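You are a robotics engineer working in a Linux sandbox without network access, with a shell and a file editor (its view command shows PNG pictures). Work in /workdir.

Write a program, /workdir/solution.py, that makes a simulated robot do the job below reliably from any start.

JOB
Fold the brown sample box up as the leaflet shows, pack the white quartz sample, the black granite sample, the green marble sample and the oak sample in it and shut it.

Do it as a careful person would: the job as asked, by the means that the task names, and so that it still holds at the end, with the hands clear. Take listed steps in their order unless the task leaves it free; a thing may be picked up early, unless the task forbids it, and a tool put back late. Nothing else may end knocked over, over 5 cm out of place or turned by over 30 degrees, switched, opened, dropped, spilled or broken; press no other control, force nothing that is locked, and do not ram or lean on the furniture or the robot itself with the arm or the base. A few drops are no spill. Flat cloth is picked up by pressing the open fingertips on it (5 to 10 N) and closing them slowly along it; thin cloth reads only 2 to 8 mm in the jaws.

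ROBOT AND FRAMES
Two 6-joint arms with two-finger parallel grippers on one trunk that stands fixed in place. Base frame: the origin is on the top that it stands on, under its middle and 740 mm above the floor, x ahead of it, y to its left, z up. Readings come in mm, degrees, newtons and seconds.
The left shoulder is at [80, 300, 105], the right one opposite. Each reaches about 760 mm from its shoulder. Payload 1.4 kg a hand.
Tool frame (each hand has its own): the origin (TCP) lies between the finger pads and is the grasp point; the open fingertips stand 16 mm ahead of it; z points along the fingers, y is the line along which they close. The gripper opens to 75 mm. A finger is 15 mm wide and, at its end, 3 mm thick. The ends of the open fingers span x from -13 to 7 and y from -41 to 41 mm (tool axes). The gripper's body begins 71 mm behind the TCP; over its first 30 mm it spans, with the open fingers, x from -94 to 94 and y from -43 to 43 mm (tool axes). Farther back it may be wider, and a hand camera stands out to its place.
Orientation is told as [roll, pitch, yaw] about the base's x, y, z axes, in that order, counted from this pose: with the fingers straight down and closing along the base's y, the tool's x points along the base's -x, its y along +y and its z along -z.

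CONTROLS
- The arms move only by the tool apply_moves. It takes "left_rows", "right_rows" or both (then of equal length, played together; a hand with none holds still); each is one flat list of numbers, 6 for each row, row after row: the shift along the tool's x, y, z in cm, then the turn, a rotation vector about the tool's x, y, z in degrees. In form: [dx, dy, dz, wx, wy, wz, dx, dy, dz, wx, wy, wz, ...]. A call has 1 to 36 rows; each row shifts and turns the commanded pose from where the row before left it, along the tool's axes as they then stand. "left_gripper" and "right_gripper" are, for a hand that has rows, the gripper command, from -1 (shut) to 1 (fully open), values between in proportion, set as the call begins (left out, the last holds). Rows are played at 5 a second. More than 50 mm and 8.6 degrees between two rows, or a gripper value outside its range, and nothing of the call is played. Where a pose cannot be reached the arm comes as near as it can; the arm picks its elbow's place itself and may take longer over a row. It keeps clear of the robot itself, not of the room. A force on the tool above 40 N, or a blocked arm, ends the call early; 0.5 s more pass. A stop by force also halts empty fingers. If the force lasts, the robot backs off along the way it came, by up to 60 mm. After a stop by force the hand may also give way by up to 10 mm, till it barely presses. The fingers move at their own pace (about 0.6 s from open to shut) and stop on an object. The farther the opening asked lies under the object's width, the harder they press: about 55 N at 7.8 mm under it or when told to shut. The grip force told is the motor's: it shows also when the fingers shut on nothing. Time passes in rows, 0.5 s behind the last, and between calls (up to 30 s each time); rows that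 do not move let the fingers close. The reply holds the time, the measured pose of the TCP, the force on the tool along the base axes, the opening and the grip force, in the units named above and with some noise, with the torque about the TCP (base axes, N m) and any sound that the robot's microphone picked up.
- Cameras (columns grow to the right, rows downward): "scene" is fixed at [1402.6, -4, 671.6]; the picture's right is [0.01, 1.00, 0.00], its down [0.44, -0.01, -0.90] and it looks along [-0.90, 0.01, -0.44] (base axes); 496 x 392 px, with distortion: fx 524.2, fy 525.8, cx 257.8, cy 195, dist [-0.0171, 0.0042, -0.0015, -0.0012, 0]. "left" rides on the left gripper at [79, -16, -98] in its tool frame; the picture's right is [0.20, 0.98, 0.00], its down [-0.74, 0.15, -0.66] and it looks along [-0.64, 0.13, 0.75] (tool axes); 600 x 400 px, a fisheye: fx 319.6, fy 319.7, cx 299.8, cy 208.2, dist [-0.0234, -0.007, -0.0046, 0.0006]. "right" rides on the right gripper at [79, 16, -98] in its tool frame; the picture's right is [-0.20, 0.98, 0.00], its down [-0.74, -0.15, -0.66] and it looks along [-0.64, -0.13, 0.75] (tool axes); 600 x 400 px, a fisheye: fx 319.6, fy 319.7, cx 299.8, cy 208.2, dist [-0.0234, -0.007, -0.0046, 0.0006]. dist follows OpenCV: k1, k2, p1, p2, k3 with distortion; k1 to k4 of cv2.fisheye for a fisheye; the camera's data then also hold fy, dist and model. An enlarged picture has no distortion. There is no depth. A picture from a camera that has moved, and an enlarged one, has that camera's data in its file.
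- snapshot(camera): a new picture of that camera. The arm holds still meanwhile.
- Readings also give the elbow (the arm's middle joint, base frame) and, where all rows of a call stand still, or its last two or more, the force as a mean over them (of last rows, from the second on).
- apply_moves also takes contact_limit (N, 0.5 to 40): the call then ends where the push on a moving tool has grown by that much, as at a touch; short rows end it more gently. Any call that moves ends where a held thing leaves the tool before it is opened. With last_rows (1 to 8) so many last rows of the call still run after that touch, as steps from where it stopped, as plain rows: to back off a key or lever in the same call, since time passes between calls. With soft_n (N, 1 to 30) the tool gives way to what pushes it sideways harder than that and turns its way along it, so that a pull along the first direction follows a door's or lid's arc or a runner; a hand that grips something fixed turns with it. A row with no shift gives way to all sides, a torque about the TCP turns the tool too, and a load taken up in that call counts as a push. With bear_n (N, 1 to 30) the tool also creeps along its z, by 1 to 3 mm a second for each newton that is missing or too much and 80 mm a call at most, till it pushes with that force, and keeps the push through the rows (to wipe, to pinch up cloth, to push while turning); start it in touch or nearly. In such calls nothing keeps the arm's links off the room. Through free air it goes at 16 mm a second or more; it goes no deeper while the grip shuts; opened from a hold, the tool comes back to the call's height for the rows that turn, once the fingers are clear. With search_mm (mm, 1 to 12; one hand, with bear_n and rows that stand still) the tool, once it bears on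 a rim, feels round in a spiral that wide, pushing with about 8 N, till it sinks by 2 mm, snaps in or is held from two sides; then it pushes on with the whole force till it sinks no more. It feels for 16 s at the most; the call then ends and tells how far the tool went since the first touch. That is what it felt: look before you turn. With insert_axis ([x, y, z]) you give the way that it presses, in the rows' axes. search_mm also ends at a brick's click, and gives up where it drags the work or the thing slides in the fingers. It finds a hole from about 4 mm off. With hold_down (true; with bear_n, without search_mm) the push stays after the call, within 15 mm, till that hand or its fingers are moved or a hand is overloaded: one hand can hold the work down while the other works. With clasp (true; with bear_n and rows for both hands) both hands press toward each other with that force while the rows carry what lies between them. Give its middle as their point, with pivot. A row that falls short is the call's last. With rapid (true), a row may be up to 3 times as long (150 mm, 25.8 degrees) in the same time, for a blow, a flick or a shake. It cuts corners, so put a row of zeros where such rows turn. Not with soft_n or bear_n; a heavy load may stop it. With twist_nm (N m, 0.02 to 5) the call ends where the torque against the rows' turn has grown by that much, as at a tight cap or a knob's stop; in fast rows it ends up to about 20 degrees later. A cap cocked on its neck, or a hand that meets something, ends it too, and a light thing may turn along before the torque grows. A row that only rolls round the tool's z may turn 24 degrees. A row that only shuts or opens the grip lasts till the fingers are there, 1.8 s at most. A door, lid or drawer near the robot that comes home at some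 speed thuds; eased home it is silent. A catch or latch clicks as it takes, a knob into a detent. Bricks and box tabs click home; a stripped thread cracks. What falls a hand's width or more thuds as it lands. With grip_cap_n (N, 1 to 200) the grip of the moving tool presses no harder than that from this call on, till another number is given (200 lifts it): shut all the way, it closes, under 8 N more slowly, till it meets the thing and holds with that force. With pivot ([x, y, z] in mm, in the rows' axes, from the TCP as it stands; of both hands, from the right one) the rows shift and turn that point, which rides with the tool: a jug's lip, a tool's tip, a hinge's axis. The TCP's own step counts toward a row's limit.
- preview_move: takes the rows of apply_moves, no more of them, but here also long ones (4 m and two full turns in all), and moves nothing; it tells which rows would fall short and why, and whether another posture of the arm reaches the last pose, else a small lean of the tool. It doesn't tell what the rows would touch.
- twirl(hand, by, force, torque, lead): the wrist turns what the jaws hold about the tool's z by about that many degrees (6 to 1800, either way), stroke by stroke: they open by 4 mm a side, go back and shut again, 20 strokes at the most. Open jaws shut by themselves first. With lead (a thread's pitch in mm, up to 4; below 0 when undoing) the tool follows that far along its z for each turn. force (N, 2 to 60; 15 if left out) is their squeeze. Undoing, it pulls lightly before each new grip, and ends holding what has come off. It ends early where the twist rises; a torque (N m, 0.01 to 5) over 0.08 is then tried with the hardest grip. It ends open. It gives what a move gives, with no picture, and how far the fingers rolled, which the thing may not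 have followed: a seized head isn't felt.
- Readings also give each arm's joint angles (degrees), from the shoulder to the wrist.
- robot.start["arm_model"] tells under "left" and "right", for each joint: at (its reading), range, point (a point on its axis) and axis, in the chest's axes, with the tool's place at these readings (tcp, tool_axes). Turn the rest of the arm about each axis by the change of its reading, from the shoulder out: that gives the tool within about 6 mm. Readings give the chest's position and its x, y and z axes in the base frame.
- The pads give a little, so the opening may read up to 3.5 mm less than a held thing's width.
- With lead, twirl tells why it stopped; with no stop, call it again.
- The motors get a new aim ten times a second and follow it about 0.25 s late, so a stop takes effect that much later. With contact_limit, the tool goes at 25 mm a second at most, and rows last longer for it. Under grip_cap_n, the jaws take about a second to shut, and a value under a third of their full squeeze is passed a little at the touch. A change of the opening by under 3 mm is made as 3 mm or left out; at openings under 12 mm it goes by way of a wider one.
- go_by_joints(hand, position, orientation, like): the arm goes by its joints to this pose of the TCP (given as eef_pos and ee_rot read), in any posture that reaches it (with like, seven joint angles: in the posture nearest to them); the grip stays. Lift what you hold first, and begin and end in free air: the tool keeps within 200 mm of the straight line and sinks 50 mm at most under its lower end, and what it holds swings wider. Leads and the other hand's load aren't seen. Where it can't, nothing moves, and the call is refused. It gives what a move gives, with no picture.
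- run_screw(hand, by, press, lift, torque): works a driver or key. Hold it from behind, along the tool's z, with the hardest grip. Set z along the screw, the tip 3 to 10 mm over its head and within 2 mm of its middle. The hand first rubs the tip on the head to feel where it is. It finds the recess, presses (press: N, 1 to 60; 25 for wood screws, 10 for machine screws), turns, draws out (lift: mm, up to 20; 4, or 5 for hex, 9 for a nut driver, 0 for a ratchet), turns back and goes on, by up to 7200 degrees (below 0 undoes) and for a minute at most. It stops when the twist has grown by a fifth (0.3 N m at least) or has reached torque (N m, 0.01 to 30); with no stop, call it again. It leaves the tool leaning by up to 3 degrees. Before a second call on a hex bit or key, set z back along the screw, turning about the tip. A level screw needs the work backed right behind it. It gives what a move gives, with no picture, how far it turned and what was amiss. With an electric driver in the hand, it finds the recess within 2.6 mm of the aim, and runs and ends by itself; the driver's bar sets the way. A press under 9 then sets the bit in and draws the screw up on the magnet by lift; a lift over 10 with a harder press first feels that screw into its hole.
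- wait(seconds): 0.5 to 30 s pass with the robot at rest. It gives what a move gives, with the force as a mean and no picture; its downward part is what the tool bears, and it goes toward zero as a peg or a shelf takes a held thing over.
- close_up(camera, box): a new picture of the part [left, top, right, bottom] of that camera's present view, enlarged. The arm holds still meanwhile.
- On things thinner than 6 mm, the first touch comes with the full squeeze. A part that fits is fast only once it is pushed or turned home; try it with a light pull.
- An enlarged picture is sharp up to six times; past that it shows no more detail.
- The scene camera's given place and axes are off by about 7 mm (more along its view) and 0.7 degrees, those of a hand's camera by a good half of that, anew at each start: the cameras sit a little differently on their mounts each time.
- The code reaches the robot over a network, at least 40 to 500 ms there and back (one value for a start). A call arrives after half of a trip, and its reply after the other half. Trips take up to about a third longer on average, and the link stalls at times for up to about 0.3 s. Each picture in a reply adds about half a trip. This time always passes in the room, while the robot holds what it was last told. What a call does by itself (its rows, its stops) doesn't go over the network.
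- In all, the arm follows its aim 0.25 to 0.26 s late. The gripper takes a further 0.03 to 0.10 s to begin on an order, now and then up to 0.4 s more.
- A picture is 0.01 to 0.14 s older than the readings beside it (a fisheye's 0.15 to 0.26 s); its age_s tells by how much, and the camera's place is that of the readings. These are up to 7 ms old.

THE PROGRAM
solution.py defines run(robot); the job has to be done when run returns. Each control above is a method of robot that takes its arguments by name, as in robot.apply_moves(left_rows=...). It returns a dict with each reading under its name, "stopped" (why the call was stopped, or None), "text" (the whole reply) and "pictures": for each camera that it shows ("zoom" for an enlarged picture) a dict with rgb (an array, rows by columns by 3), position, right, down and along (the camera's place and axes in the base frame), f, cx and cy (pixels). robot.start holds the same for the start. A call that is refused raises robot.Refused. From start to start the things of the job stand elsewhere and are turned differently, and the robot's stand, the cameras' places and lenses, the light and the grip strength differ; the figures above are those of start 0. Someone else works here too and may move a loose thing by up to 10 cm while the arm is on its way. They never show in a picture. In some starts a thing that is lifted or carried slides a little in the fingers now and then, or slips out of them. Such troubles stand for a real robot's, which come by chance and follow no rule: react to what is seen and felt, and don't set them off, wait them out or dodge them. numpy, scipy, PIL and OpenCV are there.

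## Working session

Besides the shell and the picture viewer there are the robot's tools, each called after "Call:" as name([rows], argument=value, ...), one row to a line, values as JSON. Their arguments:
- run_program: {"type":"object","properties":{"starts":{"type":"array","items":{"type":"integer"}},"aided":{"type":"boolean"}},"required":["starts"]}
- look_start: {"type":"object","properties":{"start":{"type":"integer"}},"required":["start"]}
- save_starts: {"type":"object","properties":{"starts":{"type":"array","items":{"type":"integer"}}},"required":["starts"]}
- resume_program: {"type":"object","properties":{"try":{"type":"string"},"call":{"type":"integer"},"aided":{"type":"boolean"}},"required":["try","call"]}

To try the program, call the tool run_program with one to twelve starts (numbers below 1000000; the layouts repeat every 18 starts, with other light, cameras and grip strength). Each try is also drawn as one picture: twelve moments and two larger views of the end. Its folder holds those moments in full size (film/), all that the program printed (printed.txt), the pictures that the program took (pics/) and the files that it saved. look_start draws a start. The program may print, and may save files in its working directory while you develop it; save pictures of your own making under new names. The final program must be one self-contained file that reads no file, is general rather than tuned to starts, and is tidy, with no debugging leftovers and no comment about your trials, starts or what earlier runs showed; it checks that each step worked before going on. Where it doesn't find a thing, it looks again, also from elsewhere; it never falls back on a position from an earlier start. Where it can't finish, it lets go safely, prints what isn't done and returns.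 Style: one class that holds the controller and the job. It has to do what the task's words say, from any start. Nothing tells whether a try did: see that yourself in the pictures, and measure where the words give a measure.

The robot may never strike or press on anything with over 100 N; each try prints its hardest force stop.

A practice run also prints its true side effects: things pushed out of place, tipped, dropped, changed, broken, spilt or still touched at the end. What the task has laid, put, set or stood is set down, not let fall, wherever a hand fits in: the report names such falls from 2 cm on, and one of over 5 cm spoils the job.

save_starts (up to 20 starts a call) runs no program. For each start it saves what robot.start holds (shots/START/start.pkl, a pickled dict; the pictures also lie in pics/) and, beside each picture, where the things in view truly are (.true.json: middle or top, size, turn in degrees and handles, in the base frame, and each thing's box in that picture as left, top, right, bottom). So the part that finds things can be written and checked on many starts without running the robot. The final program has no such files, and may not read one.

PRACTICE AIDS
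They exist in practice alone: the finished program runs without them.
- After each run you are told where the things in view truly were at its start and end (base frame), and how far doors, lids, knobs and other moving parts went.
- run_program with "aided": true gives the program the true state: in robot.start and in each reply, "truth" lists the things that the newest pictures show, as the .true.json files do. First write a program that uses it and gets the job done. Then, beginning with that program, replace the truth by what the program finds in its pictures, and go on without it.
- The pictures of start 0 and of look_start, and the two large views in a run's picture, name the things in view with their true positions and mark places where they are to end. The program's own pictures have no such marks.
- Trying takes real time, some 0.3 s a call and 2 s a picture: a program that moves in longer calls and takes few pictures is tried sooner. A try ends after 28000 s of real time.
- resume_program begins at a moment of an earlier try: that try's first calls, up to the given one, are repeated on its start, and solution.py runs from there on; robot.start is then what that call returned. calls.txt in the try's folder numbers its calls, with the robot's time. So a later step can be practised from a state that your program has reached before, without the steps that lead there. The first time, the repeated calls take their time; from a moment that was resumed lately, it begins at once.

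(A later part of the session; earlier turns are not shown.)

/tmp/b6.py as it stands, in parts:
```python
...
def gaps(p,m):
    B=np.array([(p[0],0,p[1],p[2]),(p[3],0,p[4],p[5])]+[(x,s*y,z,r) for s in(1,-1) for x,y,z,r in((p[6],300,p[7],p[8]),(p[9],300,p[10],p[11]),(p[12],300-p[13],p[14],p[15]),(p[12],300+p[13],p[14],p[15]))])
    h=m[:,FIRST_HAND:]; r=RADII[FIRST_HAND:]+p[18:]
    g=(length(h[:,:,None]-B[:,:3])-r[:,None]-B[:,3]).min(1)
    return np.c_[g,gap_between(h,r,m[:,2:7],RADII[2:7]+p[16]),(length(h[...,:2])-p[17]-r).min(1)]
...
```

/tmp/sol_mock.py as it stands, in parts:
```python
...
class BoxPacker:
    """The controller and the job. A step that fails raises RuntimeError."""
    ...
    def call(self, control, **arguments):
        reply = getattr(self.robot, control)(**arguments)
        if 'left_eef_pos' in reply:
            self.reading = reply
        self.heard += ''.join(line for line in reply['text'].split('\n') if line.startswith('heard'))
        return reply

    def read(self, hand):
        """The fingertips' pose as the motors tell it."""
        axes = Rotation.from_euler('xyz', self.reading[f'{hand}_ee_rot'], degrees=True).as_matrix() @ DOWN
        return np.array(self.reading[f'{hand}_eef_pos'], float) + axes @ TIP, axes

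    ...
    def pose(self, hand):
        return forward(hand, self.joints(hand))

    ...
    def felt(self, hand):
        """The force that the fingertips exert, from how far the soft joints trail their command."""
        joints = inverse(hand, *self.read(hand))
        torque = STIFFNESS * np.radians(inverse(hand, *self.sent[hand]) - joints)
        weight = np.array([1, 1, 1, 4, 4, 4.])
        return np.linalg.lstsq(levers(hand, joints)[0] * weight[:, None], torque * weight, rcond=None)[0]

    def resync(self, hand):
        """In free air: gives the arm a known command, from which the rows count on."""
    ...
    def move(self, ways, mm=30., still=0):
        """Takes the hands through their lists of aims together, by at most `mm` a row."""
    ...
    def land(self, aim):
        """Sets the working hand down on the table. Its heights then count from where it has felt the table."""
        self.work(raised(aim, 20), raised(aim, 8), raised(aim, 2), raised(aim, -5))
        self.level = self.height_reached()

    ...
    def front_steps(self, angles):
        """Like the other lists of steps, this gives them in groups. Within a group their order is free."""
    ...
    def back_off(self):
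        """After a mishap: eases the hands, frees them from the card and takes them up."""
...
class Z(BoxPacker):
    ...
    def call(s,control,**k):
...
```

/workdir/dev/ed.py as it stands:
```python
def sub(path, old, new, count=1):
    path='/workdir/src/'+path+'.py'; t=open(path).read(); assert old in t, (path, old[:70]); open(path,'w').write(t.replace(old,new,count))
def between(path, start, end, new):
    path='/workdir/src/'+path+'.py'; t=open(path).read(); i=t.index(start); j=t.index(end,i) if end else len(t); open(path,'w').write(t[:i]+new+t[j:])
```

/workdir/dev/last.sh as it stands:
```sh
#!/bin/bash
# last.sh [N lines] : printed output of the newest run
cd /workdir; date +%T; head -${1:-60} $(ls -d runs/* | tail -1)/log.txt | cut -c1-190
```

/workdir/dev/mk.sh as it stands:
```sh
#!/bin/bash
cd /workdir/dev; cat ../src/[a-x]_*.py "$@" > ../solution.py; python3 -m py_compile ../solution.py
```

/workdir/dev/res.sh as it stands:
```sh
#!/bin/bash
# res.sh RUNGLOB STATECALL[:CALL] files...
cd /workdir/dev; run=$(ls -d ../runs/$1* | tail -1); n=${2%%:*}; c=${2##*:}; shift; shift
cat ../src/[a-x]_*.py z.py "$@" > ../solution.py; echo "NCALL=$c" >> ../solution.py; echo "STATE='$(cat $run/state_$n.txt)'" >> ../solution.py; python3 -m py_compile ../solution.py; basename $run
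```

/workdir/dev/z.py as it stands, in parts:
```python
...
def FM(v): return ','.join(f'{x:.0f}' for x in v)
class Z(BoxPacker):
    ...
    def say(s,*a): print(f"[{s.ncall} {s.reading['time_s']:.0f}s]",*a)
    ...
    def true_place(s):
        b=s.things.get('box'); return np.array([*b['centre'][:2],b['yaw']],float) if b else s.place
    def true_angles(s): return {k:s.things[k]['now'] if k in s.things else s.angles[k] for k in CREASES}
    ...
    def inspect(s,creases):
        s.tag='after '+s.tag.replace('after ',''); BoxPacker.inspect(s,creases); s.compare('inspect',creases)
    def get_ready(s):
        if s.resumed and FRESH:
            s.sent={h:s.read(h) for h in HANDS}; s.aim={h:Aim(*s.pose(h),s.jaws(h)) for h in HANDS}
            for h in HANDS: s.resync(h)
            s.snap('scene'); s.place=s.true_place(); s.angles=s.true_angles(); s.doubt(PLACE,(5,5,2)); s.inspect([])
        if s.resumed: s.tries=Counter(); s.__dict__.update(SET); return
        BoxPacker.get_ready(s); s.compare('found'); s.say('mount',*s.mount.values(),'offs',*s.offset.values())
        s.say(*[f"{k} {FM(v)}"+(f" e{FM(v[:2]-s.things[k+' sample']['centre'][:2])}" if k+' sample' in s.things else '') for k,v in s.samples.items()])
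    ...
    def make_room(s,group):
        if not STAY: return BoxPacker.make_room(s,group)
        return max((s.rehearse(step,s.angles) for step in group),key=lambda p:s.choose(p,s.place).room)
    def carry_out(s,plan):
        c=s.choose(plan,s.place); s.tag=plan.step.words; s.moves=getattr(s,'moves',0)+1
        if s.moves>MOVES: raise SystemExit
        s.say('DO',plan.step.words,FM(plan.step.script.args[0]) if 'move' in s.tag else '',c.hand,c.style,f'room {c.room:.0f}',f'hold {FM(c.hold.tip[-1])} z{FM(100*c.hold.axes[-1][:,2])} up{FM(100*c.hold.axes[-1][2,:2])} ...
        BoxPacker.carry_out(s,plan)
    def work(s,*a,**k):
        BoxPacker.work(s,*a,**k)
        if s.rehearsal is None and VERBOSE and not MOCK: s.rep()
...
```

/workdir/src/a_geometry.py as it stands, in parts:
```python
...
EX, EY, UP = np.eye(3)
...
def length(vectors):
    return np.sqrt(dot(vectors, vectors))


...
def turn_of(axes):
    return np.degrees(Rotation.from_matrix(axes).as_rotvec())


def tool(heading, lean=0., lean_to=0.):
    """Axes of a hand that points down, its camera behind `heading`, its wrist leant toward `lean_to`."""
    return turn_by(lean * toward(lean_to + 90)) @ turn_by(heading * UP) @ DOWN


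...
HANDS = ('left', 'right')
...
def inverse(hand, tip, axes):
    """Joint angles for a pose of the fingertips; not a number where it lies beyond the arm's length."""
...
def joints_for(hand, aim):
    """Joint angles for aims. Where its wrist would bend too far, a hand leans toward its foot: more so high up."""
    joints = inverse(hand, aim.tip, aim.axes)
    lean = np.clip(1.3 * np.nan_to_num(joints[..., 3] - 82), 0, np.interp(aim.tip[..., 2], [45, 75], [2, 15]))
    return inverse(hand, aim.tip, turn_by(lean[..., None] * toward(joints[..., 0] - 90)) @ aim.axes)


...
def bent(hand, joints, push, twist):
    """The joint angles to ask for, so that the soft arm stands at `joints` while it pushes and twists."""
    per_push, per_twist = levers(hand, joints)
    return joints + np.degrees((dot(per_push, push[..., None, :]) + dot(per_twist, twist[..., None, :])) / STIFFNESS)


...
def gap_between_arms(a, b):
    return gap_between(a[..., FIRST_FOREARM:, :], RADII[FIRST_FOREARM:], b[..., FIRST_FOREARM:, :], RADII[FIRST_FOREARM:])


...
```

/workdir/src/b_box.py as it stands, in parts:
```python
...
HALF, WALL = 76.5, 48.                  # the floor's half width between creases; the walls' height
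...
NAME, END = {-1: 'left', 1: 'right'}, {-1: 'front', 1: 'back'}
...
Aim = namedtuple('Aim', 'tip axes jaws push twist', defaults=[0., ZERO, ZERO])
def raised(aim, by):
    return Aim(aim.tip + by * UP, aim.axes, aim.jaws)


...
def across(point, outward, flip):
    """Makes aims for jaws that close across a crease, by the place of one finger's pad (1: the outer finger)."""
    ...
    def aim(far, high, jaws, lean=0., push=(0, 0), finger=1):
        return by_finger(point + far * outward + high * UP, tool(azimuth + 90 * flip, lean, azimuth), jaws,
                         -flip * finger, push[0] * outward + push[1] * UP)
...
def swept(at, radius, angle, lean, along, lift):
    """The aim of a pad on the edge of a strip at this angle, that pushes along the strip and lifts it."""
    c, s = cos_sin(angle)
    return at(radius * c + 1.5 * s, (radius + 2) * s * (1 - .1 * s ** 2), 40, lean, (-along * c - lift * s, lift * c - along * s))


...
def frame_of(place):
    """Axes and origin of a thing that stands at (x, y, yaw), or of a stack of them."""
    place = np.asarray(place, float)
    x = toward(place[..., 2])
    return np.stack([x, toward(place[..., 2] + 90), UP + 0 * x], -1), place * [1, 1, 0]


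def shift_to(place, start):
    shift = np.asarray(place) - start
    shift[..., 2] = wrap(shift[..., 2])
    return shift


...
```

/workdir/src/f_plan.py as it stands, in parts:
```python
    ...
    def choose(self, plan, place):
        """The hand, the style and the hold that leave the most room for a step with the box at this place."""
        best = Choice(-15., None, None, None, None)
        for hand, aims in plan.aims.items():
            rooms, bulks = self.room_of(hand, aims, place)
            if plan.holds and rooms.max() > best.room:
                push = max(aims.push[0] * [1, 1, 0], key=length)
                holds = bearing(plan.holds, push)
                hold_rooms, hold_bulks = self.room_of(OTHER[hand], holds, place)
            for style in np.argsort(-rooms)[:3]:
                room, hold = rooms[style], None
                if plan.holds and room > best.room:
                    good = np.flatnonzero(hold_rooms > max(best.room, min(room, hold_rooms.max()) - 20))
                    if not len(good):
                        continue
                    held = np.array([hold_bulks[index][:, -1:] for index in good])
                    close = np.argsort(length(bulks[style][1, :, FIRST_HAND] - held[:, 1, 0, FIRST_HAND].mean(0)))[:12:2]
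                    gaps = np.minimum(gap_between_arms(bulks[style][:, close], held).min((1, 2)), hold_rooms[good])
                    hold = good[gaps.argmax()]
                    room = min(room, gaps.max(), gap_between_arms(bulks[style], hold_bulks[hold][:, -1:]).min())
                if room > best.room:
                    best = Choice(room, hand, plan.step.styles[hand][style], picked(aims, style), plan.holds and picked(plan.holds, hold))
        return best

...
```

```bash
cd /workdir; cat > dev/e48.py <<'EOF'
VERBOSE=False
V=[(40,4.5,15,6),(40,10,15,6),(40,10,11,4),(60,8,11,4),(40,15,11,4),(40,10,9,4),(40,10,11,7)]
class Z(Z):
    def fold_side(s,sign,flip):
        if s.rehearsal is not None: return BoxPacker.fold_side(s,sign,flip)
        at=across(sign*HALF*EX,sign*EX,flip); name=f'{NAME[sign]} side'; bias=shift_to(s.place,s.true_place()); out={}
        B=frame_of(s.place)[0]
        for rep in range(2):
          for v in V:
            jaws,lean,N,down=v; s.level=0.
            s.work(at(WALL+7,30,jaws,lean)); s.place=s.true_place()+bias; p0=s.true_place()
            s.land(at(WALL+7,0,jaws,lean))
            s.work(at(WALL+7,0,jaws,lean,(0,-3)),at(WALL-2,0,jaws,lean,(-N/2,-down*.75)),at(WALL-4,0,jaws,lean,(-N,-down)))
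            s.work(swept(at,WALL-4,10,lean-3,N,3),mm=4); a1=s.true_angles()[name]
            s.work(swept(at,WALL-4,20,lean-6,N,5),mm=4); a2=s.true_angles()[name]
            e=(s.pose(s.worker)[0]-s.aim[s.worker].tip)@B*[sign,1,1]; f=s.felt(s.worker)@B*[sign,1,1]
            s.work(at(WALL-4,13,jaws,0,(-3,0)),at(WALL+7,25,jaws,lean),mm=9)
            s.say('T',v,f'{a1:.0f} {a2:.0f} e{FM(e)} F{FM(f)} set {s.true_angles()[name]:.0f} slid {length(shift_to(s.true_place(),p0)[:2]):.0f}')
        s.work(at(30,80,16))
    def run(s):
        s.get_ready()
        for step in next(s.front_steps(s.angles)):
            try:
                s.moves=0; s.carry_out(s.make_room([step]))
            except RuntimeError as t: s.say('FAIL',t); s.back_off()
            s.inspect([])
EOF
cat > /tmp/e.py <<'EOF'
import sys; sys.path.insert(0,'/workdir/dev')
from ed import *
sub('f_plan','room = min(room, gaps.max(), gap_between_arms(bulks[style], hold_bulks[hold][:, -1:]).min())','room = min(room, gaps.max(), gap_between_arms(bulks[style][:, None], hold_bulks[hold][:, -1:]).min())')
EOF
python3 /tmp/e.py; dev/mk.sh z.py e48.py
```

```text
(no output)
```

Call:
run_program(starts=[46,39,44,36], aided=true)

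```text
start 46: the program ran to its end; ended at 286 s after 150 calls; force stops 0; side effects: none; picture: runs/087_start46/film.png
truly, at the start (base frame, mm): brown sample box middle [245.0, -124.0, 2.0], turned 178.0 degrees; white quartz sample middle [502.0, 89.0, 14.0], turned 172.0 degrees; brown sample box inside top [245.0, -126.0, 3.0], turned 178.0 degrees; black granite sample middle [429.0, 191.0, 14.0], turned 172.0 degrees; green marble sample middle [422.0, 95.0, 14.0], turned 180.0 degrees; oak sample middle [509.0, 185.0, 14.0], turned 173.0 degrees; brown sample box left lid wing middle [327.0, -327.0, 2.0], turned to 0.0 degrees (shut 90.0, open 0.0); brown sample box left back ear middle [341.0, -228.0, 2.0], turned to 0.0 degrees (shut 90.0, open 0.0); brown sample box lid middle [237.0, -320.0, 2.0], turned to 0.0 degrees (shut 90.0, open 0.0); blue sample tray middle [465.0, 140.0, 6.0], turned 176.0 degrees; brown sample box back wall middle [241.0, -225.0, 2.0], turned to -0.0 degrees (shut 90.0, open 0.0); brown sample box left side middle [345.0, -128.0, 2.0], turned to -0.0 degrees (shut 90.0, open 0.0); brown sample box lid flap middle [233.0, -411.0, 2.0], turned to 0.0 degrees (shut 90.0, open 0.0); red t-shirt middle [184.0, 425.0, 34.0], its own corners (two of the hem, then the upper outer ends) [[221.0, 431.0, 1.0], [173.0, 397.0, 1.0], [140.0, 336.0, 1.0], [189.0, 491.0, 1.0]], the middle of its top edge [157.0, 403.0, 60.0], 17% lying open; brown sample box right lid wing middle [146.0, -320.0, 2.0], turned to 0.0 degrees (shut 90.0, open 0.0); brown sample box right back ear middle [140.0, -220.0, 2.0], turned to 0.0 degrees (shut 90.0, open 0.0)
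truly, at the end (base frame, mm): brown sample box middle [266.0, -98.0, 2.0], turned 172.0 degrees; white quartz sample middle [502.0, 89.0, 14.0], turned 172.0 degrees; brown sample box inside top [266.0, -100.0, 3.0], turned 172.0 degrees; black granite sample middle [429.0, 191.0, 14.0], turned 172.0 degrees; green marble sample middle [422.0, 95.0, 14.0], turned 180.0 degrees; oak sample middle [509.0, 185.0, 14.0], turned 173.0 degrees; brown sample box right back ear middle [152.0, -184.0, 2.0], turned to 0.3 degrees (shut 90.0, open 0.0); brown sample box back wall middle [252.0, -198.0, 2.0], turned to -0.0 degrees (shut 90.0, open 0.0); brown sample box right side middle [166.0, -84.0, 2.0], turned to 0.4 degrees (shut 90.0, open 0.0); brown sample box right lid wing middle [149.0, -283.0, 2.0], turned to 0.1 degrees (shut 90.0, open 0.0); brown sample box left back ear middle [343.0, -210.0, 20.0], turned to 0.3 degrees (shut 90.0, open 0.0); brown sample box lid middle [238.0, -293.0, 2.0], turned to 0.0 degrees (shut 90.0, open 0.0); brown sample box left side middle [357.0, -111.0, 20.0], turned to 50.0 degrees (shut 90.0, open 0.0); brown sample box right front ear middle [181.0, 17.0, 2.0], turned to 0.3 degrees (shut 90.0, open 0.0); brown sample box front wall middle [280.0, 1.0, 2.0], turned to 0.1 degrees (shut 90.0, open 0.0); red t-shirt middle [184.0, 425.0, 34.0], its own corners (two of the hem, then the upper outer ends) [[221.0, 431.0, 1.0], [173.0, 397.0, 1.0], [140.0, 336.0, 1.0], [189.0, 491.0, 1.0]], the middle of its top edge [157.0, 403.0, 60.0], 17% lying open
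truly, parts that move: brown sample box left lid wing turns from 90 (shut) to 0 (open) degrees: 0 at the start, 0 to 0 on the way, 0 at the end; brown sample box left back ear turns from 90 (shut) to 0 (open) degrees: 0 at the start, 0 to 0.3 on the way, 0.3 at the end; brown sample box lid turns from 90 (shut) to 0 (open) degrees: 0 at the start, 0 to 0 on the way, 0 at the end; brown sample box back wall turns from 90 (shut) to 0 (open) degrees: -0 at the start, -0 to 0.1 on the way, -0 at the end; brown sample box left side turns from 90 (shut) to 0 (open) degrees: -0 at the start, -0 to 79.4 on the way, 50 at the end; brown sample box lid flap turns from 90 (shut) to 0 (open) degrees: 0 at the start, 0 to 0 on the way, 0 at the end; brown sample box right lid wing turns from 90 (shut) to 0 (open) degrees: 0 at the start, 0 to 0.1 on the way, 0.1 at the end; brown sample box right back ear turns from 90 (shut) to 0 (open) degrees: 0 at the start, 0 to 0.3 on the way, 0.3 at the end
END {} after fold the right side up

start 39: the program ran to its end; ended at 221 s after 105 calls; force stops 0; side effects: none; picture: runs/087_start39/film.png
truly, at the start (base frame, mm): brown sample box middle [250.0, -185.0, 2.0], turned 131.0 degrees; white quartz sample middle [430.0, 1.0, 14.0], turned 41.0 degrees; brown sample box inside top [248.0, -186.0, 3.0], turned 131.0 degrees; black granite sample middle [555.0, -11.0, 14.0], turned 41.0 degrees; green marble sample middle [487.0, 57.0, 14.0], turned 49.0 degrees; oak sample middle [498.0, -67.0, 14.0], turned 42.0 degrees; brown sample box left side middle [316.0, -260.0, 2.0], turned to -0.0 degrees (shut 90.0, open 0.0); brown sample box left front ear middle [393.0, -193.0, 2.0], turned to -0.0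 degrees (shut 90.0, open 0.0); brown sample box left back ear middle [241.0, -326.0, 2.0], turned to 0.0 degrees (shut 90.0, open 0.0); brown sample box front wall middle [325.0, -118.0, 2.0], turned to -0.0 degrees (shut 90.0, open 0.0); brown sample box wall top middle [346.0, -100.0, 2.0], turned to -0.0 degrees (shut 90.0, open 0.0); brown sample box inner wall middle [366.0, -82.0, 2.0], turned to 0.0 degrees (shut 90.0, open 0.0); brown sample box back wall middle [174.0, -251.0, 2.0], turned to -0.0 degrees (shut 90.0, open 0.0); red t-shirt middle [184.0, 425.0, 34.0], its own corners (two of the hem, then the upper outer ends) [[221.0, 431.0, 1.0], [173.0, 397.0, 1.0], [140.0, 336.0, 1.0], [189.0, 491.0, 1.0]], the middle of its top edge [157.0, 403.0, 60.0], 17% lying open; brown sample box left lid wing middle [159.0, -384.0, 2.0], turned to 0.0 degrees (shut 90.0, open 0.0); brown sample box right front ear middle [260.0, -41.0, 2.0], turned to -0.0 degrees (shut 90.0, open 0.0)
truly, at the end (base frame, mm): brown sample box middle [251.0, -193.0, 2.0], turned 132.0 degrees; white quartz sample middle [430.0, 1.0, 14.0], turned 41.0 degrees; brown sample box inside top [250.0, -194.0, 3.0], turned 132.0 degrees; black granite sample middle [555.0, -11.0, 14.0], turned 41.0 degrees; green marble sample middle [487.0, 57.0, 14.0], turned 49.0 degrees; oak sample middle [498.0, -67.0, 14.0], turned 42.0 degrees; brown sample box right side middle [184.0, -118.0, 4.0], turned to 5.2 degrees (shut 90.0, open 0.0); brown sample box right front ear middle [260.0, -49.0, 4.0], turned to 0.2 degrees (shut 90.0, open 0.0); brown sample box front wall middle [326.0, -125.0, 2.0], turned to 0.2 degrees (shut 90.0, open 0.0); brown sample box right back ear middle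 [110.0, -185.0, 4.0], turned to 0.3 degrees (shut 90.0, open 0.0); brown sample box wall top middle [346.0, -107.0, 2.0], turned to -0.1 degrees (shut 90.0, open 0.0); brown sample box back wall middle [176.0, -260.0, 2.0], turned to 0.0 degrees (shut 90.0, open 0.0); brown sample box inner wall middle [366.0, -88.0, 2.0], turned to -0.0 degrees (shut 90.0, open 0.0); brown sample box left side middle [319.0, -267.0, 2.0], turned to 0.5 degrees (shut 90.0, open 0.0); brown sample box left front ear middle [395.0, -198.0, 2.0], turned to 0.3 degrees (shut 90.0, open 0.0); brown sample box left back ear middle [244.0, -334.0, 2.0], turned to 0.5 degrees (shut 90.0, open 0.0)
truly, parts that move: brown sample box left side turns from 90 (shut) to 0 (open) degrees: -0 at the start, -0 to 0.5 on the way, 0.5 at the end; brown sample box left front ear turns from 90 (shut) to 0 (open) degrees: -0 at the start, -0 to 0.3 on the way, 0.3 at the end; brown sample box left back ear turns from 90 (shut) to 0 (open) degrees: 0 at the start, 0 to 0.6 on the way, 0.5 at the end; brown sample box front wall turns from 90 (shut) to 0 (open) degrees: -0 at the start, -0 to 0.3 on the way, 0.2 at the end; brown sample box wall top turns from 90 (shut) to 0 (open) degrees: -0 at the start, -0.1 to -0 on the way, -0.1 at the end; brown sample box inner wall turns from 90 (shut) to 0 (open) degrees: 0 at the start, 0 to 0 on the way, -0 at the end; brown sample box back wall turns from 90 (shut) to 0 (open) degrees: -0 at the start, -0 to 0.1 on the way, 0 at the end; brown sample box left lid wing turns from 90 (shut) to 0 (open) degrees: 0 at the start, 0 to 0 on the way, 0 at the end
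END {} after fold the right side up

start 44: the program ran to its end; ended at 317 s after 178 calls; force stops 0; side effects: none; picture: runs/087_start44/film.png
truly, at the start (base frame, mm): brown sample box middle [280.0, -238.0, 2.0], turned 28.0 degrees; white quartz sample middle [465.0, 1.0, 14.0], turned 139.0 degrees; brown sample box inside top [279.0, -236.0, 3.0], turned 28.0 degrees; black granite sample middle [460.0, 126.0, 14.0], turned 139.0 degrees; green marble sample middle [402.0, 50.0, 14.0], turned 147.0 degrees; oak sample middle [524.0, 77.0, 14.0], turned 140.0 degrees; brown sample box right front ear middle [416.0, -282.0, 2.0], turned to -0.0 degrees (shut 90.0, open 0.0); brown sample box front wall middle [326.0, -327.0, 2.0], turned to -0.0 degrees (shut 90.0, open 0.0); brown sample box wall top middle [339.0, -351.0, 2.0], turned to -0.0 degrees (shut 90.0, open 0.0); brown sample box inner wall middle [352.0, -375.0, 2.0], turned to 0.0 degrees (shut 90.0, open 0.0); brown sample box right side middle [369.0, -191.0, 2.0], turned to -0.0 degrees (shut 90.0, open 0.0); brown sample box left front ear middle [238.0, -375.0, 2.0], turned to -0.0 degrees (shut 90.0, open 0.0); brown sample box left side middle [191.0, -284.0, 2.0], turned to -0.0 degrees (shut 90.0, open 0.0); brown sample box right back ear middle [323.0, -103.0, 2.0], turned to 0.0 degrees (shut 90.0, open 0.0); brown sample box back wall middle [233.0, -148.0, 2.0], turned to -0.0 degrees (shut 90.0, open 0.0); red t-shirt middle [184.0, 425.0, 34.0], its own corners (two of the hem, then the upper outer ends) [[221.0, 431.0, 1.0], [173.0, 397.0, 1.0], [140.0, 336.0, 1.0], [189.0, 491.0, 1.0]], the middle of its top edge [157.0, 403.0, 60.0], 17% lying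 open
truly, at the end (base frame, mm): brown sample box middle [174.0, -62.0, 2.0], turned 26.0 degrees; white quartz sample middle [465.0, 1.0, 14.0], turned 139.0 degrees; brown sample box inside top [173.0, -60.0, 3.0], turned 26.0 degrees; black granite sample middle [460.0, 126.0, 14.0], turned 139.0 degrees; green marble sample middle [402.0, 50.0, 14.0], turned 147.0 degrees; oak sample middle [524.0, 77.0, 14.0], turned 140.0 degrees; brown sample box left side middle [84.0, -106.0, 2.0], turned to 0.4 degrees (shut 90.0, open 0.0); brown sample box front wall middle [218.0, -153.0, 2.0], turned to 0.2 degrees (shut 90.0, open 0.0); brown sample box left front ear middle [128.0, -198.0, 2.0], turned to 0.2 degrees (shut 90.0, open 0.0); brown sample box wall top middle [230.0, -177.0, 2.0], turned to -0.1 degrees (shut 90.0, open 0.0); brown sample box back wall middle [130.0, 29.0, 2.0], turned to -0.0 degrees (shut 90.0, open 0.0); brown sample box inner wall middle [242.0, -202.0, 2.0], turned to -0.0 degrees (shut 90.0, open 0.0); brown sample box right side middle [265.0, -18.0, 2.0], turned to 0.0 degrees (shut 90.0, open 0.0); brown sample box left back ear middle [40.0, -15.0, 2.0], turned to 0.3 degrees (shut 90.0, open 0.0); brown sample box right front ear middle [309.0, -110.0, 2.0], turned to 0.2 degrees (shut 90.0, open 0.0); brown sample box right back ear middle [221.0, 72.0, 2.0], turned to 0.2 degrees (shut 90.0, open 0.0)
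truly, parts that move: brown sample box right front ear turns from 90 (shut) to 0 (open) degrees: -0 at the start, -0 to 0.3 on the way, 0.2 at the end; brown sample box front wall turns from 90 (shut) to 0 (open) degrees: -0 at the start, -0 to 0.3 on the way, 0.2 at the end; brown sample box wall top turns from 90 (shut) to 0 (open) degrees: -0 at the start, -0.1 to -0 on the way, -0.1 at the end; brown sample box inner wall turns from 90 (shut) to 0 (open) degrees: 0 at the start, 0 to 0 on the way, -0 at the end; brown sample box right side turns from 90 (shut) to 0 (open) degrees: -0 at the start, -0 to 15 on the way, 0 at the end; brown sample box left front ear turns from 90 (shut) to 0 (open) degrees: -0 at the start, -0 to 0.3 on the way, 0.2 at the end; brown sample box left side turns from 90 (shut) to 0 (open) degrees: -0 at the start, -0 to 9.6 on the way, 0.4 at the end; brown sample box right back ear turns from 90 (shut) to 0 (open) degrees: 0 at the start, 0 to 0.3 on the way, 0.2 at the end
END {} after fold the right side up

start 36: the program ran to its end; ended at 285 s after 164 calls; force stops 0; side effects: none; picture: runs/087_start36/film.png
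truly, at the start (base frame, mm): brown sample box middle [181.0, -24.0, 2.0], turned 44.0 degrees; white quartz sample middle [527.0, 187.0, 14.0], turned -154.0 degrees; brown sample box inside top [179.0, -23.0, 3.0], turned 44.0 degrees; black granite sample middle [410.0, 230.0, 14.0], turned -154.0 degrees; green marble sample middle [458.0, 147.0, 14.0], turned -146.0 degrees; oak sample middle [479.0, 270.0, 14.0], turned -153.0 degrees; blue sample tray middle [469.0, 209.0, 6.0], turned -150.0 degrees; brown sample box inner wall middle [288.0, -136.0, 2.0], turned to 0.0 degrees (shut 90.0, open 0.0); brown sample box wall top middle [269.0, -116.0, 2.0], turned to -0.0 degrees (shut 90.0, open 0.0); brown sample box front wall middle [250.0, -97.0, 2.0], turned to -0.0 degrees (shut 90.0, open 0.0); white laundry tray middle [368.0, 325.0, -157.0], turned 45.0 degrees; brown sample box left front ear middle [179.0, -167.0, 2.0], turned to -0.0 degrees (shut 90.0, open 0.0); brown sample box right back ear middle [183.0, 118.0, 2.0], turned to 0.0 degrees (shut 90.0, open 0.0); brown sample box right front ear middle [324.0, -28.0, 2.0], turned to -0.0 degrees (shut 90.0, open 0.0); brown sample box right side middle [253.0, 46.0, 2.0], turned to -0.0 degrees (shut 90.0, open 0.0); brown sample box right lid wing middle [107.0, 182.0, 2.0], turned to 0.0 degrees (shut 90.0, open 0.0)
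truly, at the end (base frame, mm): brown sample box middle [236.0, -68.0, 2.0], turned 44.0 degrees; white quartz sample middle [527.0, 187.0, 14.0], turned -154.0 degrees; brown sample box inside top [235.0, -67.0, 3.0], turned 44.0 degrees; black granite sample middle [410.0, 230.0, 14.0], turned -154.0 degrees; green marble sample middle [458.0, 147.0, 14.0], turned -146.0 degrees; oak sample middle [479.0, 270.0, 14.0], turned -153.0 degrees; brown sample box left side middle [164.0, -137.0, 2.0], turned to 1.7 degrees (shut 90.0, open 0.0); brown sample box front wall middle [306.0, -141.0, 2.0], turned to 0.2 degrees (shut 90.0, open 0.0); brown sample box left front ear middle [234.0, -211.0, 2.0], turned to 0.1 degrees (shut 90.0, open 0.0); brown sample box back wall middle [167.0, 5.0, 2.0], turned to 0.0 degrees (shut 90.0, open 0.0); brown sample box left back ear middle [95.0, -65.0, 2.0], turned to 0.3 degrees (shut 90.0, open 0.0); brown sample box wall top middle [325.0, -160.0, 2.0], turned to -0.1 degrees (shut 90.0, open 0.0); brown sample box right side middle [309.0, 1.0, 7.0], turned to 12.7 degrees (shut 90.0, open 0.0); brown sample box inner wall middle [344.0, -180.0, 2.0], turned to -0.0 degrees (shut 90.0, open 0.0); brown sample box right front ear middle [379.0, -73.0, 7.0], turned to 0.0 degrees (shut 90.0, open 0.0); brown sample box right back ear middle [239.0, 74.0, 7.0], turned to 0.2 degrees (shut 90.0, open 0.0)
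truly, parts that move: brown sample box inner wall turns from 90 (shut) to 0 (open) degrees: 0 at the start, 0 to 0 on the way, -0 at the end; brown sample box wall top turns from 90 (shut) to 0 (open) degrees: -0 at the start, -0.1 to -0 on the way, -0.1 at the end; brown sample box front wall turns from 90 (shut) to 0 (open) degrees: -0 at the start, -0 to 0.3 on the way, 0.2 at the end; brown sample box left front ear turns from 90 (shut) to 0 (open) degrees: -0 at the start, -0 to 0.1 on the way, 0.1 at the end; brown sample box right back ear turns from 90 (shut) to 0 (open) degrees: 0 at the start, 0 to 0.2 on the way, 0.2 at the end; brown sample box right front ear turns from 90 (shut) to 0 (open) degrees: -0 at the start, -0.1 to 0.1 on the way, 0 at the end; brown sample box right side turns from 90 (shut) to 0 (open) degrees: -0 at the start, -0 to 33.3 on the way, 12.7 at the end; brown sample box right lid wing turns from 90 (shut) to 0 (open) degrees: 0 at the start, 0 to 0 on the way, 0 at the end
END {} after fold the right side up
```

```bash
cd /workdir; for r in runs/087*; do echo $r; grep -E " T |DO|FAIL|STOP|reach" $r/log.txt | sed 's/^\[[0-9]* [0-9]*s\] //' | cut -c1-130; done
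```

```text
runs/087_start36
DO move the box 280,-100,43 right (0, 0, -90) room 40 
DO fold the left side up  right (1,) room 11 hold 25,0,2 z-44,-44,-79 up-0,-62
STOPPED stopped in row 2 (right hand): the arm was blocked; the commanded pose is now the measured one
FAIL stopped in row 2 (right hand): the arm was blocked; the commanded pose is now the measured one
DO move the box 240,-60,42 left (0, 0, 90) room 40 
DO fold the right side up  left (-1,) room 14 hold -25,0,2 z62,-0,-79 up0,-62
T (40, 4.5, 15, 6) 7 11 e-7,-1,-6 F-14,0,2 set 0 slid 8
T (40, 10, 15, 6) 5 0 e-83,6,7 F-0,-0,2 set 0 slid 1
T (40, 10, 11, 4) 6 0 e-58,3,5 F-2,0,2 set 0 slid 1
T (60, 8, 11, 4) 11 0 e-54,3,-0 F-2,-0,3 set 0 slid 0
T (40, 15, 11, 4) 8 0 e-59,5,5 F-1,0,3 set 0 slid 0
T (40, 10, 9, 4) 6 0 e-52,2,4 F-0,0,2 set 0 slid 0
T (40, 10, 11, 7) 5 0 e-60,2,4 F-1,-0,2 set 0 slid 0
T (40, 4.5, 15, 6) 8 15 e-2,-2,-4 F-15,0,1 set 0 slid 3
T (40, 10, 15, 6) 4 16 e-2,-1,-4 F-15,-0,1 set 0 slid 1
T (40, 10, 11, 4) 8 0 e-59,1,5 F-1,0,2 set 0 slid 0
T (60, 8, 11, 4) 9 18 e-0,-1,-4 F-12,-0,3 set 2 slid 1
T (40, 15, 11, 4) 11 22 e-0,-1,-3 F-12,-0,2 set 6 slid 0
T (40, 10, 9, 4) 15 26 e-1,-1,-2 F-10,-0,2 set 9 slid 0
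T (40, 10, 11, 7) 22 33 e-5,-1,2 F-11,-0,0 set 13 slid 0
runs/087_start39
DO fold the left side up  right (1,) room 29 hold 25,0,2 z-62,0,-79 up-0,-62
STOPPED stopped in row 11 (left hand): the arm was blocked; the commanded pose is now the measured one
FAIL stopped in row 11 (left hand): the arm was blocked; the commanded pose is now the measured one
DO move the box 260,-180,132 left (0, 225, 90) room 40 
DO fold the right side up  left (-1,) room 5 hold -25,0,2 z44,-44,-79 up0,62
T (40, 4.5, 15, 6) 6 0 e-113,5,43 F-1,-0,-0 set 0 slid 8
T (40, 10, 15, 6) 12 0 e-114,6,59 F-2,-0,-1 set 0 slid 4
T (40, 10, 11, 4) 11 0 e-93,3,47 F-0,0,-1 set 0 slid 2
T (60, 8, 11, 4) 1 1 e-92,4,42 F0,-0,-0 set 1 slid 6
T (40, 15, 11, 4) 1 1 e-91,4,52 F-0,0,-0 set 1 slid 0
T (40, 10, 9, 4) 12 4 e-64,5,31 F-3,0,-1 set 4 slid 0
STOPPED stopped in row 3 (left hand): the arm was blocked; the commanded pose is now the measured one
FAIL stopped in row 3 (left hand): the arm was blocked; the commanded pose is now the measured one
runs/087_start44
DO move the box 300,-180,28 left (170, 225, -90) room 40 
DO fold the left side up  right (1,) room 5 hold 25,0,2 z-44,-44,-79 up-0,-62
T (40, 4.5, 15, 6) 10 0 e-115,-18,42 F-3,1,-4 set 0 slid 10
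STOPPED stopped in row 7 (right hand): the arm was blocked (hand on something outside); the commanded pose is now the measured one
FAIL stopped in row 7 (right hand): the arm was blocked (hand on something outside); the commanded pose is now the measured one
DO move the box 180,-60,24 right (0, 0, -90) room 38 
DO move the box 180,-60,23 left (0, 315, 90) room 40 
DO fold the right side up  left (-1,) room 14 hold -25,0,2 z44,44,-79 up-44,-44
T (40, 4.5, 15, 6) 3 12 e-4,-1,-5 F-15,0,1 set 0 slid 4
T (40, 10, 15, 6) 5 0 e-73,5,3 F-3,0,2 set 0 slid 1
T (40, 10, 11, 4) 8 -0 e-13,-0,-4 F-9,0,3 set 0 slid 2
T (60, 8, 11, 4) 10 0 e-58,2,3 F-1,0,2 set 0 slid 1
T (40, 15, 11, 4) 10 0 e-63,8,10 F-0,-0,1 set 0 slid 1
T (40, 10, 9, 4) 9 0 e-53,6,6 F-0,-0,1 set 0 slid 0
T (40, 10, 11, 7) 8 0 e-59,6,4 F-1,-0,2 set 0 slid 0
T (40, 4.5, 15, 6) 5 13 e-2,0,-4 F-15,-0,1 set 0 slid 2
T (40, 10, 15, 6) 6 0 e-77,5,5 F-1,0,1 set 0 slid 3
T (40, 10, 11, 4) 6 15 e-2,2,-5 F-11,-0,3 set 0 slid 3
T (60, 8, 11, 4) 8 0 e-56,2,0 F-2,-0,3 set 0 slid 0
T (40, 15, 11, 4) 10 0 e-61,3,9 F-1,0,1 set 0 slid 1
T (40, 10, 9, 4) 8 0 e-51,3,6 F-0,-0,1 set 0 slid 1
T (40, 10, 11, 7) 7 0 e-52,0,1 F-2,0,2 set 0 slid 0
runs/087_start46
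DO fold the left side up  right (1,) room 11 hold 25,0,2 z-44,44,-79 up-0,62
T (40, 4.5, 15, 6) 6 0 e-99,29,4 F-1,-0,1 set 0 slid 3
T (40, 10, 15, 6) 9 0 e-100,25,12 F-0,-1,2 set 0 slid 4
T (40, 10, 11, 4) 10 0 e-73,18,6 F-1,-1,1 set 0 slid 2
T (60, 8, 11, 4) 0 0 e-77,18,8 F-0,-0,-0 set 0 slid 3
T (40, 15, 11, 4) 1 1 e-78,15,16 F-0,-0,0 set 1 slid 1
T (40, 10, 9, 4) 11 22 e-3,-1,-1 F-9,0,2 set 6 slid 0
T (40, 10, 11, 7) 20 32 e-7,-1,2 F-11,0,-1 set 12 slid 0
T (40, 4.5, 15, 6) 24 37 e-12,-1,4 F-13,1,-4 set 15 slid 3
T (40, 10, 15, 6) 34 67 e-30,-1,10 F-11,1,-7 set 51 slid 1
T (40, 10, 11, 4) 74 79 e-42,7,-4 F-5,-0,5 set 51 slid 0
T (60, 8, 11, 4) 75 79 e-43,6,-6 F-5,0,5 set 51 slid 0
T (40, 15, 11, 4) 69 79 e-41,6,-2 F-5,-0,5 set 51 slid 0
T (40, 10, 9, 4) 74 78 e-40,8,-2 F-3,-0,4 set 51 slid 0
T (40, 10, 11, 7) 73 78 e-41,6,-6 F-5,0,5 set 51 slid 1
DO move the box 240,-100,174 left (0, 45, -90) room 40 
DO fold the right side up  left (1,) room 6 hold -25,0,2 z62,-0,-79 up0,-62
['left hand out of reach, approached as far as the arm can: row 25 (row 25: the arm would meet the other arm; short by 19.0 mm and
FAIL a move fell short
```

```bash
cd /workdir; cat > dev/e49.py <<'EOF'
VERBOSE=False; STAY=True
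class Z(Z):
    def fold_side(s,sign,flip):
        if s.rehearsal is not None: return BoxPacker.fold_side(s,sign,flip)
        at=across(sign*HALF*EX,sign*EX,flip); name=f'{NAME[sign]} side'; bias=shift_to(s.place,s.true_place()); out={}
        B=frame_of(s.place)[0]
        def st():
            a=s.true_angles()[name]; t,ax=s.pose(s.worker); f=s.felt(s.worker)@B*[sign,1,1]; p=t-ax[:,1]*flip*s.jaws(s.worker)/2
            return f"[{s.reading['time_s']%100:.1f} a{a:.1f} slip{p[2]-z0-48*np.sin(np.radians(a)):.1f} ln{-np.degrees(np.arcsin((ax[:,2]@B)[0]*sign)):.0f} F{FM(f[::2])}]"
        for jaws,lean,N,down,steps,waits in((40,8,11,4,(8,),6),(40,8,11,4,(4,8,12,16,20),0),(40,8,7,4,(4,8,12,16,20),0),(40,2,11,4,(4,8,12,16,20),0),(60,14,11,4,(4,8,12,16,20),0)):
            s.level=0.
            s.work(at(WALL+7,30,jaws,lean)); s.place=s.true_place()+bias
            s.land(at(WALL+7,0,jaws,lean)); t,ax=s.pose(s.worker); z0=(t-ax[:,1]*flip*s.jaws(s.worker)/2)[2]; o=[st()]
            s.work(at(WALL+7,0,jaws,lean,(0,-3)),at(WALL-2,0,jaws,lean,(-N/2,-down*.75)),at(WALL-4,0,jaws,lean,(-N,-down))); o.append(st())
            for a in steps: s.work(swept(at,WALL-4,a,lean-a/3,N,a*.31),mm=4); o.append(st())
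            for _ in range(waits): s.call('apply_moves',**{s.worker+'_rows':[0]*6}); o.append(st())
            s.say('T',jaws,lean,N,*o)
            s.work(at(WALL-4,13,jaws,0,(-3,0)),at(WALL+7,25,jaws,lean),mm=9)
        raise SystemExit
EOF
dev/res.sh 083_start44 57 e49.py
```

```text
083_start44
```

Call:
resume_program(try="083_start44", call=57, aided=true)

```text
start 44: the program ran to its end; ended at 255 s after 83 calls; force stops 0; side effects: sample box is still touched; picture: runs/088_start44/film.png
truly, at the start (base frame, mm): brown sample box middle [280.0, -238.0, 2.0], turned 28.0 degrees; white quartz sample middle [465.0, 1.0, 14.0], turned 139.0 degrees; brown sample box inside top [279.0, -236.0, 3.0], turned 28.0 degrees; black granite sample middle [460.0, 126.0, 14.0], turned 139.0 degrees; green marble sample middle [402.0, 50.0, 14.0], turned 147.0 degrees; oak sample middle [524.0, 77.0, 14.0], turned 140.0 degrees; brown sample box right front ear middle [416.0, -282.0, 2.0], turned to -0.0 degrees (shut 90.0, open 0.0); brown sample box front wall middle [326.0, -327.0, 2.0], turned to -0.0 degrees (shut 90.0, open 0.0); brown sample box wall top middle [339.0, -351.0, 2.0], turned to -0.0 degrees (shut 90.0, open 0.0); brown sample box inner wall middle [352.0, -375.0, 2.0], turned to 0.0 degrees (shut 90.0, open 0.0); brown sample box right side middle [369.0, -191.0, 2.0], turned to -0.0 degrees (shut 90.0, open 0.0); brown sample box left front ear middle [238.0, -375.0, 2.0], turned to -0.0 degrees (shut 90.0, open 0.0); brown sample box left side middle [191.0, -284.0, 2.0], turned to -0.0 degrees (shut 90.0, open 0.0); brown sample box right back ear middle [323.0, -103.0, 2.0], turned to 0.0 degrees (shut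 90.0, open 0.0); brown sample box back wall middle [233.0, -148.0, 2.0], turned to -0.0 degrees (shut 90.0, open 0.0); red t-shirt middle [184.0, 425.0, 34.0], its own corners (two of the hem, then the upper outer ends) [[221.0, 431.0, 1.0], [173.0, 397.0, 1.0], [140.0, 336.0, 1.0], [189.0, 491.0, 1.0]], the middle of its top edge [157.0, 403.0, 60.0], 17% lying open
truly, at the end (base frame, mm): brown sample box middle [290.0, -179.0, 2.0], turned 25.0 degrees; white quartz sample middle [465.0, 1.0, 14.0], turned 139.0 degrees; brown sample box inside top [289.0, -178.0, 3.0], turned 25.0 degrees; black granite sample middle [460.0, 126.0, 14.0], turned 139.0 degrees; green marble sample middle [402.0, 50.0, 14.0], turned 147.0 degrees; oak sample middle [524.0, 77.0, 14.0], turned 140.0 degrees; brown sample box left side middle [199.0, -222.0, 2.0], turned to 1.8 degrees (shut 90.0, open 0.0); brown sample box right side middle [381.0, -136.0, 2.0], turned to 0.1 degrees (shut 90.0, open 0.0); brown sample box back wall middle [246.0, -88.0, 2.0], turned to 0.0 degrees (shut 90.0, open 0.0); brown sample box left back ear middle [156.0, -132.0, 2.0], turned to 0.1 degrees (shut 90.0, open 0.0); brown sample box front wall middle [333.0, -270.0, 2.0], turned to 0.1 degrees (shut 90.0, open 0.0); brown sample box right back ear middle [338.0, -46.0, 2.0], turned to 0.3 degrees (shut 90.0, open 0.0); brown sample box left front ear middle [243.0, -315.0, 2.0], turned to 0.1 degrees (shut 90.0, open 0.0); brown sample box right front ear middle [424.0, -229.0, 2.0], turned to 0.4 degrees (shut 90.0, open 0.0); brown sample box wall top middle [344.0, -295.0, 2.0], turned to 0.0 degrees (shut 90.0, open 0.0); brown sample box inner wall middle [356.0, -320.0, 2.0],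 turned to 0.0 degrees (shut 90.0, open 0.0)
truly, parts that move: brown sample box right front ear turns from 90 (shut) to 0 (open) degrees: -0 at the start, -0 to 0.4 on the way, 0.4 at the end; brown sample box front wall turns from 90 (shut) to 0 (open) degrees: -0 at the start, -0 to 0.2 on the way, 0.1 at the end; brown sample box wall top turns from 90 (shut) to 0 (open) degrees: -0 at the start, -0 to -0 on the way, 0 at the end; brown sample box inner wall turns from 90 (shut) to 0 (open) degrees: 0 at the start, 0 to 0 on the way, 0 at the end; brown sample box right side turns from 90 (shut) to 0 (open) degrees: -0 at the start, -0 to 0.1 on the way, 0.1 at the end; brown sample box left front ear turns from 90 (shut) to 0 (open) degrees: -0 at the start, -0 to 0.2 on the way, 0.1 at the end; brown sample box left side turns from 90 (shut) to 0 (open) degrees: -0 at the start, -0 to 15.9 on the way, 1.8 at the end; brown sample box right back ear turns from 90 (shut) to 0 (open) degrees: 0 at the start, 0 to 0.3 on the way, 0.3 at the end
END {'fold the left side up': 1} fold the left side up
```

```bash
cd /workdir; dev/last.sh 30 | cut -c1-500
```

```text
11:09:44
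[57 139s] STEP fold the left side up 2 cpu 0
[57 139s] DO fold the left side up  right (1,) room 6 hold 25,0,2 z-44,-44,-79 up-0,-62
[60 144s] track at 290,-184,25 err 3,2,0 s0.56/301 l0.38/169
[63 154s] track at 290,-184,25 err 3,3,0 r0.37/116
[73 165s] T 40 8 11 [57.0 a0.4 slip-0.3 ln8 F-2,-8] [58.6 a0.0 slip0.5 ln8 F-11,-2] [59.6 a9.6 slip0.5 ln6 F-11,2] [60.4 a9.5 slip0.3 ln6 F-11,2] [61.3 a9.5 slip0.4 ln6 F-11,2] [62.1 a9.5 sl
[78 172s] STOPPED stopped in row 2 (right hand): the arm was blocked; the commanded pose is now the measured one
Trying to fold the left side up: stopped in row 2 (right hand): the arm was blocked; the commanded pose is now the measured one.
[87 186s] track at 291,-179,25 err 3,3,1 s0.56/298 r0.48/292
[87 186s] measure True 2 s0.56/298 r0.48/292 LS 0
[87 186s] inspect at 291,-179,25 err 3,3,1 s0.56/298 r0.48/292 LS 0/1
[87 186s] STEP fold the left side up 2 cpu 5
[87 186s] DO fold the left side up  right (1,) room 9 hold 25,0,2 z-44,-44,-79 up-0,-62
[90 193s] track at 291,-179,25 err 3,3,1 s0.57/303 l0.38/168
[93 202s] track at 291,-179,25 err 3,3,1 r0.38/114
[103 213s] T 40 8 11 [5.4 a0.7 slip-0.6 ln8 F-2,-8] [7.0 a0.5 slip0.4 ln8 F-11,-2] [8.0 a7.6 slip0.3 ln6 F-10,4] [8.8 a7.7 slip0.2 ln6 F-10,4] [9.6 a7.7 slip0.2 ln6 F-10,4] [10.4 a7.7 slip0.
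[112 223s] T 40 8 11 [16.9 a0.0 slip0.0 ln8 F-2,-8] [18.6 a-0.0 slip0.4 ln8 F-10,-1] [19.6 a4.3 slip0.7 ln7 F-10,2] [20.4 a7.8 slip0.3 ln6 F-10,4] [21.2 a11.7 slip0.6 ln5 F-11,4] [22.2 a0.0 
[121 233s] T 40 8 7 [27.1 a0.0 slip0.0 ln8 F-3,-9] [28.5 a0.1 slip0.2 ln8 F-7,-1] [29.7 a4.3 slip0.3 ln7 F-7,3] [30.5 a7.8 slip0.6 ln6 F-7,4] [31.3 a0.2 slip27.5 ln16 F-2,-1] [32.2 a0.2 slip
[130 243s] T 40 2 11 [37.0 a0.0 slip0.0 ln2 F-1,-8] [38.6 a1.3 slip-0.3 ln2 F-11,-4] [39.7 a3.5 slip-0.0 ln1 F-11,2] [40.5 a8.4 slip-0.4 ln-0 F-11,2] [41.3 a11.7 slip-0.4 ln-1 F-11,2] [42.2 
[139 253s] T 60 14 11 [47.1 a1.9 slip-1.6 ln14 F-3,-9] [48.8 a1.8 slip32.0 ln31 F0,1] [50.0 a1.8 slip43.4 ln31 F1,2] [50.8 a1.8 slip47.2 ln31 F1,2] [51.7 a1.8 slip51.2 ln30 F1,1] [52.5 a1.8 
[140 255s] END cpu 8
```

```bash
cd /workdir; grep " T " runs/088*/log.txt
```

```text
[73 165s] T 40 8 11 [57.0 a0.4 slip-0.3 ln8 F-2,-8] [58.6 a0.0 slip0.5 ln8 F-11,-2] [59.6 a9.6 slip0.5 ln6 F-11,2] [60.4 a9.5 slip0.3 ln6 F-11,2] [61.3 a9.5 slip0.4 ln6 F-11,2] [62.1 a9.5 slip0.4 ln6 F-11,2] [63.0 a9.6 slip0.3 ln6 F-11,2] [63.8 a9.6 slip0.3 ln6 F-11,2] [64.6 a9.6 slip0.4 ln6 F-11,2]
[103 213s] T 40 8 11 [5.4 a0.7 slip-0.6 ln8 F-2,-8] [7.0 a0.5 slip0.4 ln8 F-11,-2] [8.0 a7.6 slip0.3 ln6 F-10,4] [8.8 a7.7 slip0.2 ln6 F-10,4] [9.6 a7.7 slip0.2 ln6 F-10,4] [10.4 a7.7 slip0.2 ln6 F-10,4] [11.2 a7.8 slip0.2 ln6 F-10,4] [12.1 a7.8 slip0.2 ln6 F-10,4] [12.9 a7.8 slip0.2 ln6 F-10,4]
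[112 223s] T 40 8 11 [16.9 a0.0 slip0.0 ln8 F-2,-8] [18.6 a-0.0 slip0.4 ln8 F-10,-1] [19.6 a4.3 slip0.7 ln7 F-10,2] [20.4 a7.8 slip0.3 ln6 F-10,4] [21.2 a11.7 slip0.6 ln5 F-11,4] [22.2 a0.0 slip44.2 ln23 F-2,-2] [23.1 a0.0 slip45.6 ln23 F-0,0]
[121 233s] T 40 8 7 [27.1 a0.0 slip0.0 ln8 F-3,-9] [28.5 a0.1 slip0.2 ln8 F-7,-1] [29.7 a4.3 slip0.3 ln7 F-7,3] [30.5 a7.8 slip0.6 ln6 F-7,4] [31.3 a0.2 slip27.5 ln16 F-2,-1] [32.2 a0.2 slip30.8 ln17 F-0,1] [33.0 a0.2 slip35.7 ln17 F-0,0]
[130 243s] T 40 2 11 [37.0 a0.0 slip0.0 ln2 F-1,-8] [38.6 a1.3 slip-0.3 ln2 F-11,-4] [39.7 a3.5 slip-0.0 ln1 F-11,2] [40.5 a8.4 slip-0.4 ln-0 F-11,2] [41.3 a11.7 slip-0.4 ln-1 F-11,2] [42.2 a15.9 slip-0.6 ln-3 F-11,3] [43.0 a1.9 slip28.0 ln12 F-3,-1]
[139 253s] T 60 14 11 [47.1 a1.9 slip-1.6 ln14 F-3,-9] [48.8 a1.8 slip32.0 ln31 F0,1] [50.0 a1.8 slip43.4 ln31 F1,2] [50.8 a1.8 slip47.2 ln31 F1,2] [51.7 a1.8 slip51.2 ln30 F1,1] [52.5 a1.8 slip55.4 ln30 F0,0] [53.4 a1.8 slip59.7 ln30 F-0,-1]
```

```bash
cd /workdir; cat > dev/e50.py <<'EOF'
VERBOSE=False
class Z(Z):
    def run(s):
        for h in HANDS: s.resync(h)
        h='right'
        for tip,axes,d in (((330,-300,0),tool(0,38,180),(0,0,-1)),((330,-300,0),tool(0,38,90),(0,0,-1)),((330,-300,0),tool(0,12,180),(.5,0,-1)),((480,-300,0),tool(0,12,180),(0,0,-1)),((330,-300,0),tool(0,12,90),(0,-.5,-1))):
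          for step in (2,):
            a=Aim(np.array(tip,float),axes,0.)
            s.move({h:[raised(a,60)]},still=3); s.move({h:[raised(a,10),raised(a,0)]},mm=15); s.say('CASE',tip,d)
            try:
                for F in range(8,38,step):
                    want=a._replace(push=F*np.array(d,float)); q=joints_for(h,want); e=bent(h,q,want.push,want.twist)-q
                    s.move({h:[want]}); last=(F,inverse(h,*s.sent[h])-inverse(h,*s.read(h)),length(s.sent[h][0]-s.read(h)[0]),length(turn_of(s.sent[h][1].T@s.read(h)[1])),s.reading[h+'_wrist_force'])
            except RuntimeError as t: s.say('stop at',F,e)
            s.say('last',*last)
            s.worker=h; s.back_off()
EOF
dev/mk.sh z.py e50.py
```

```text
(no output)
```

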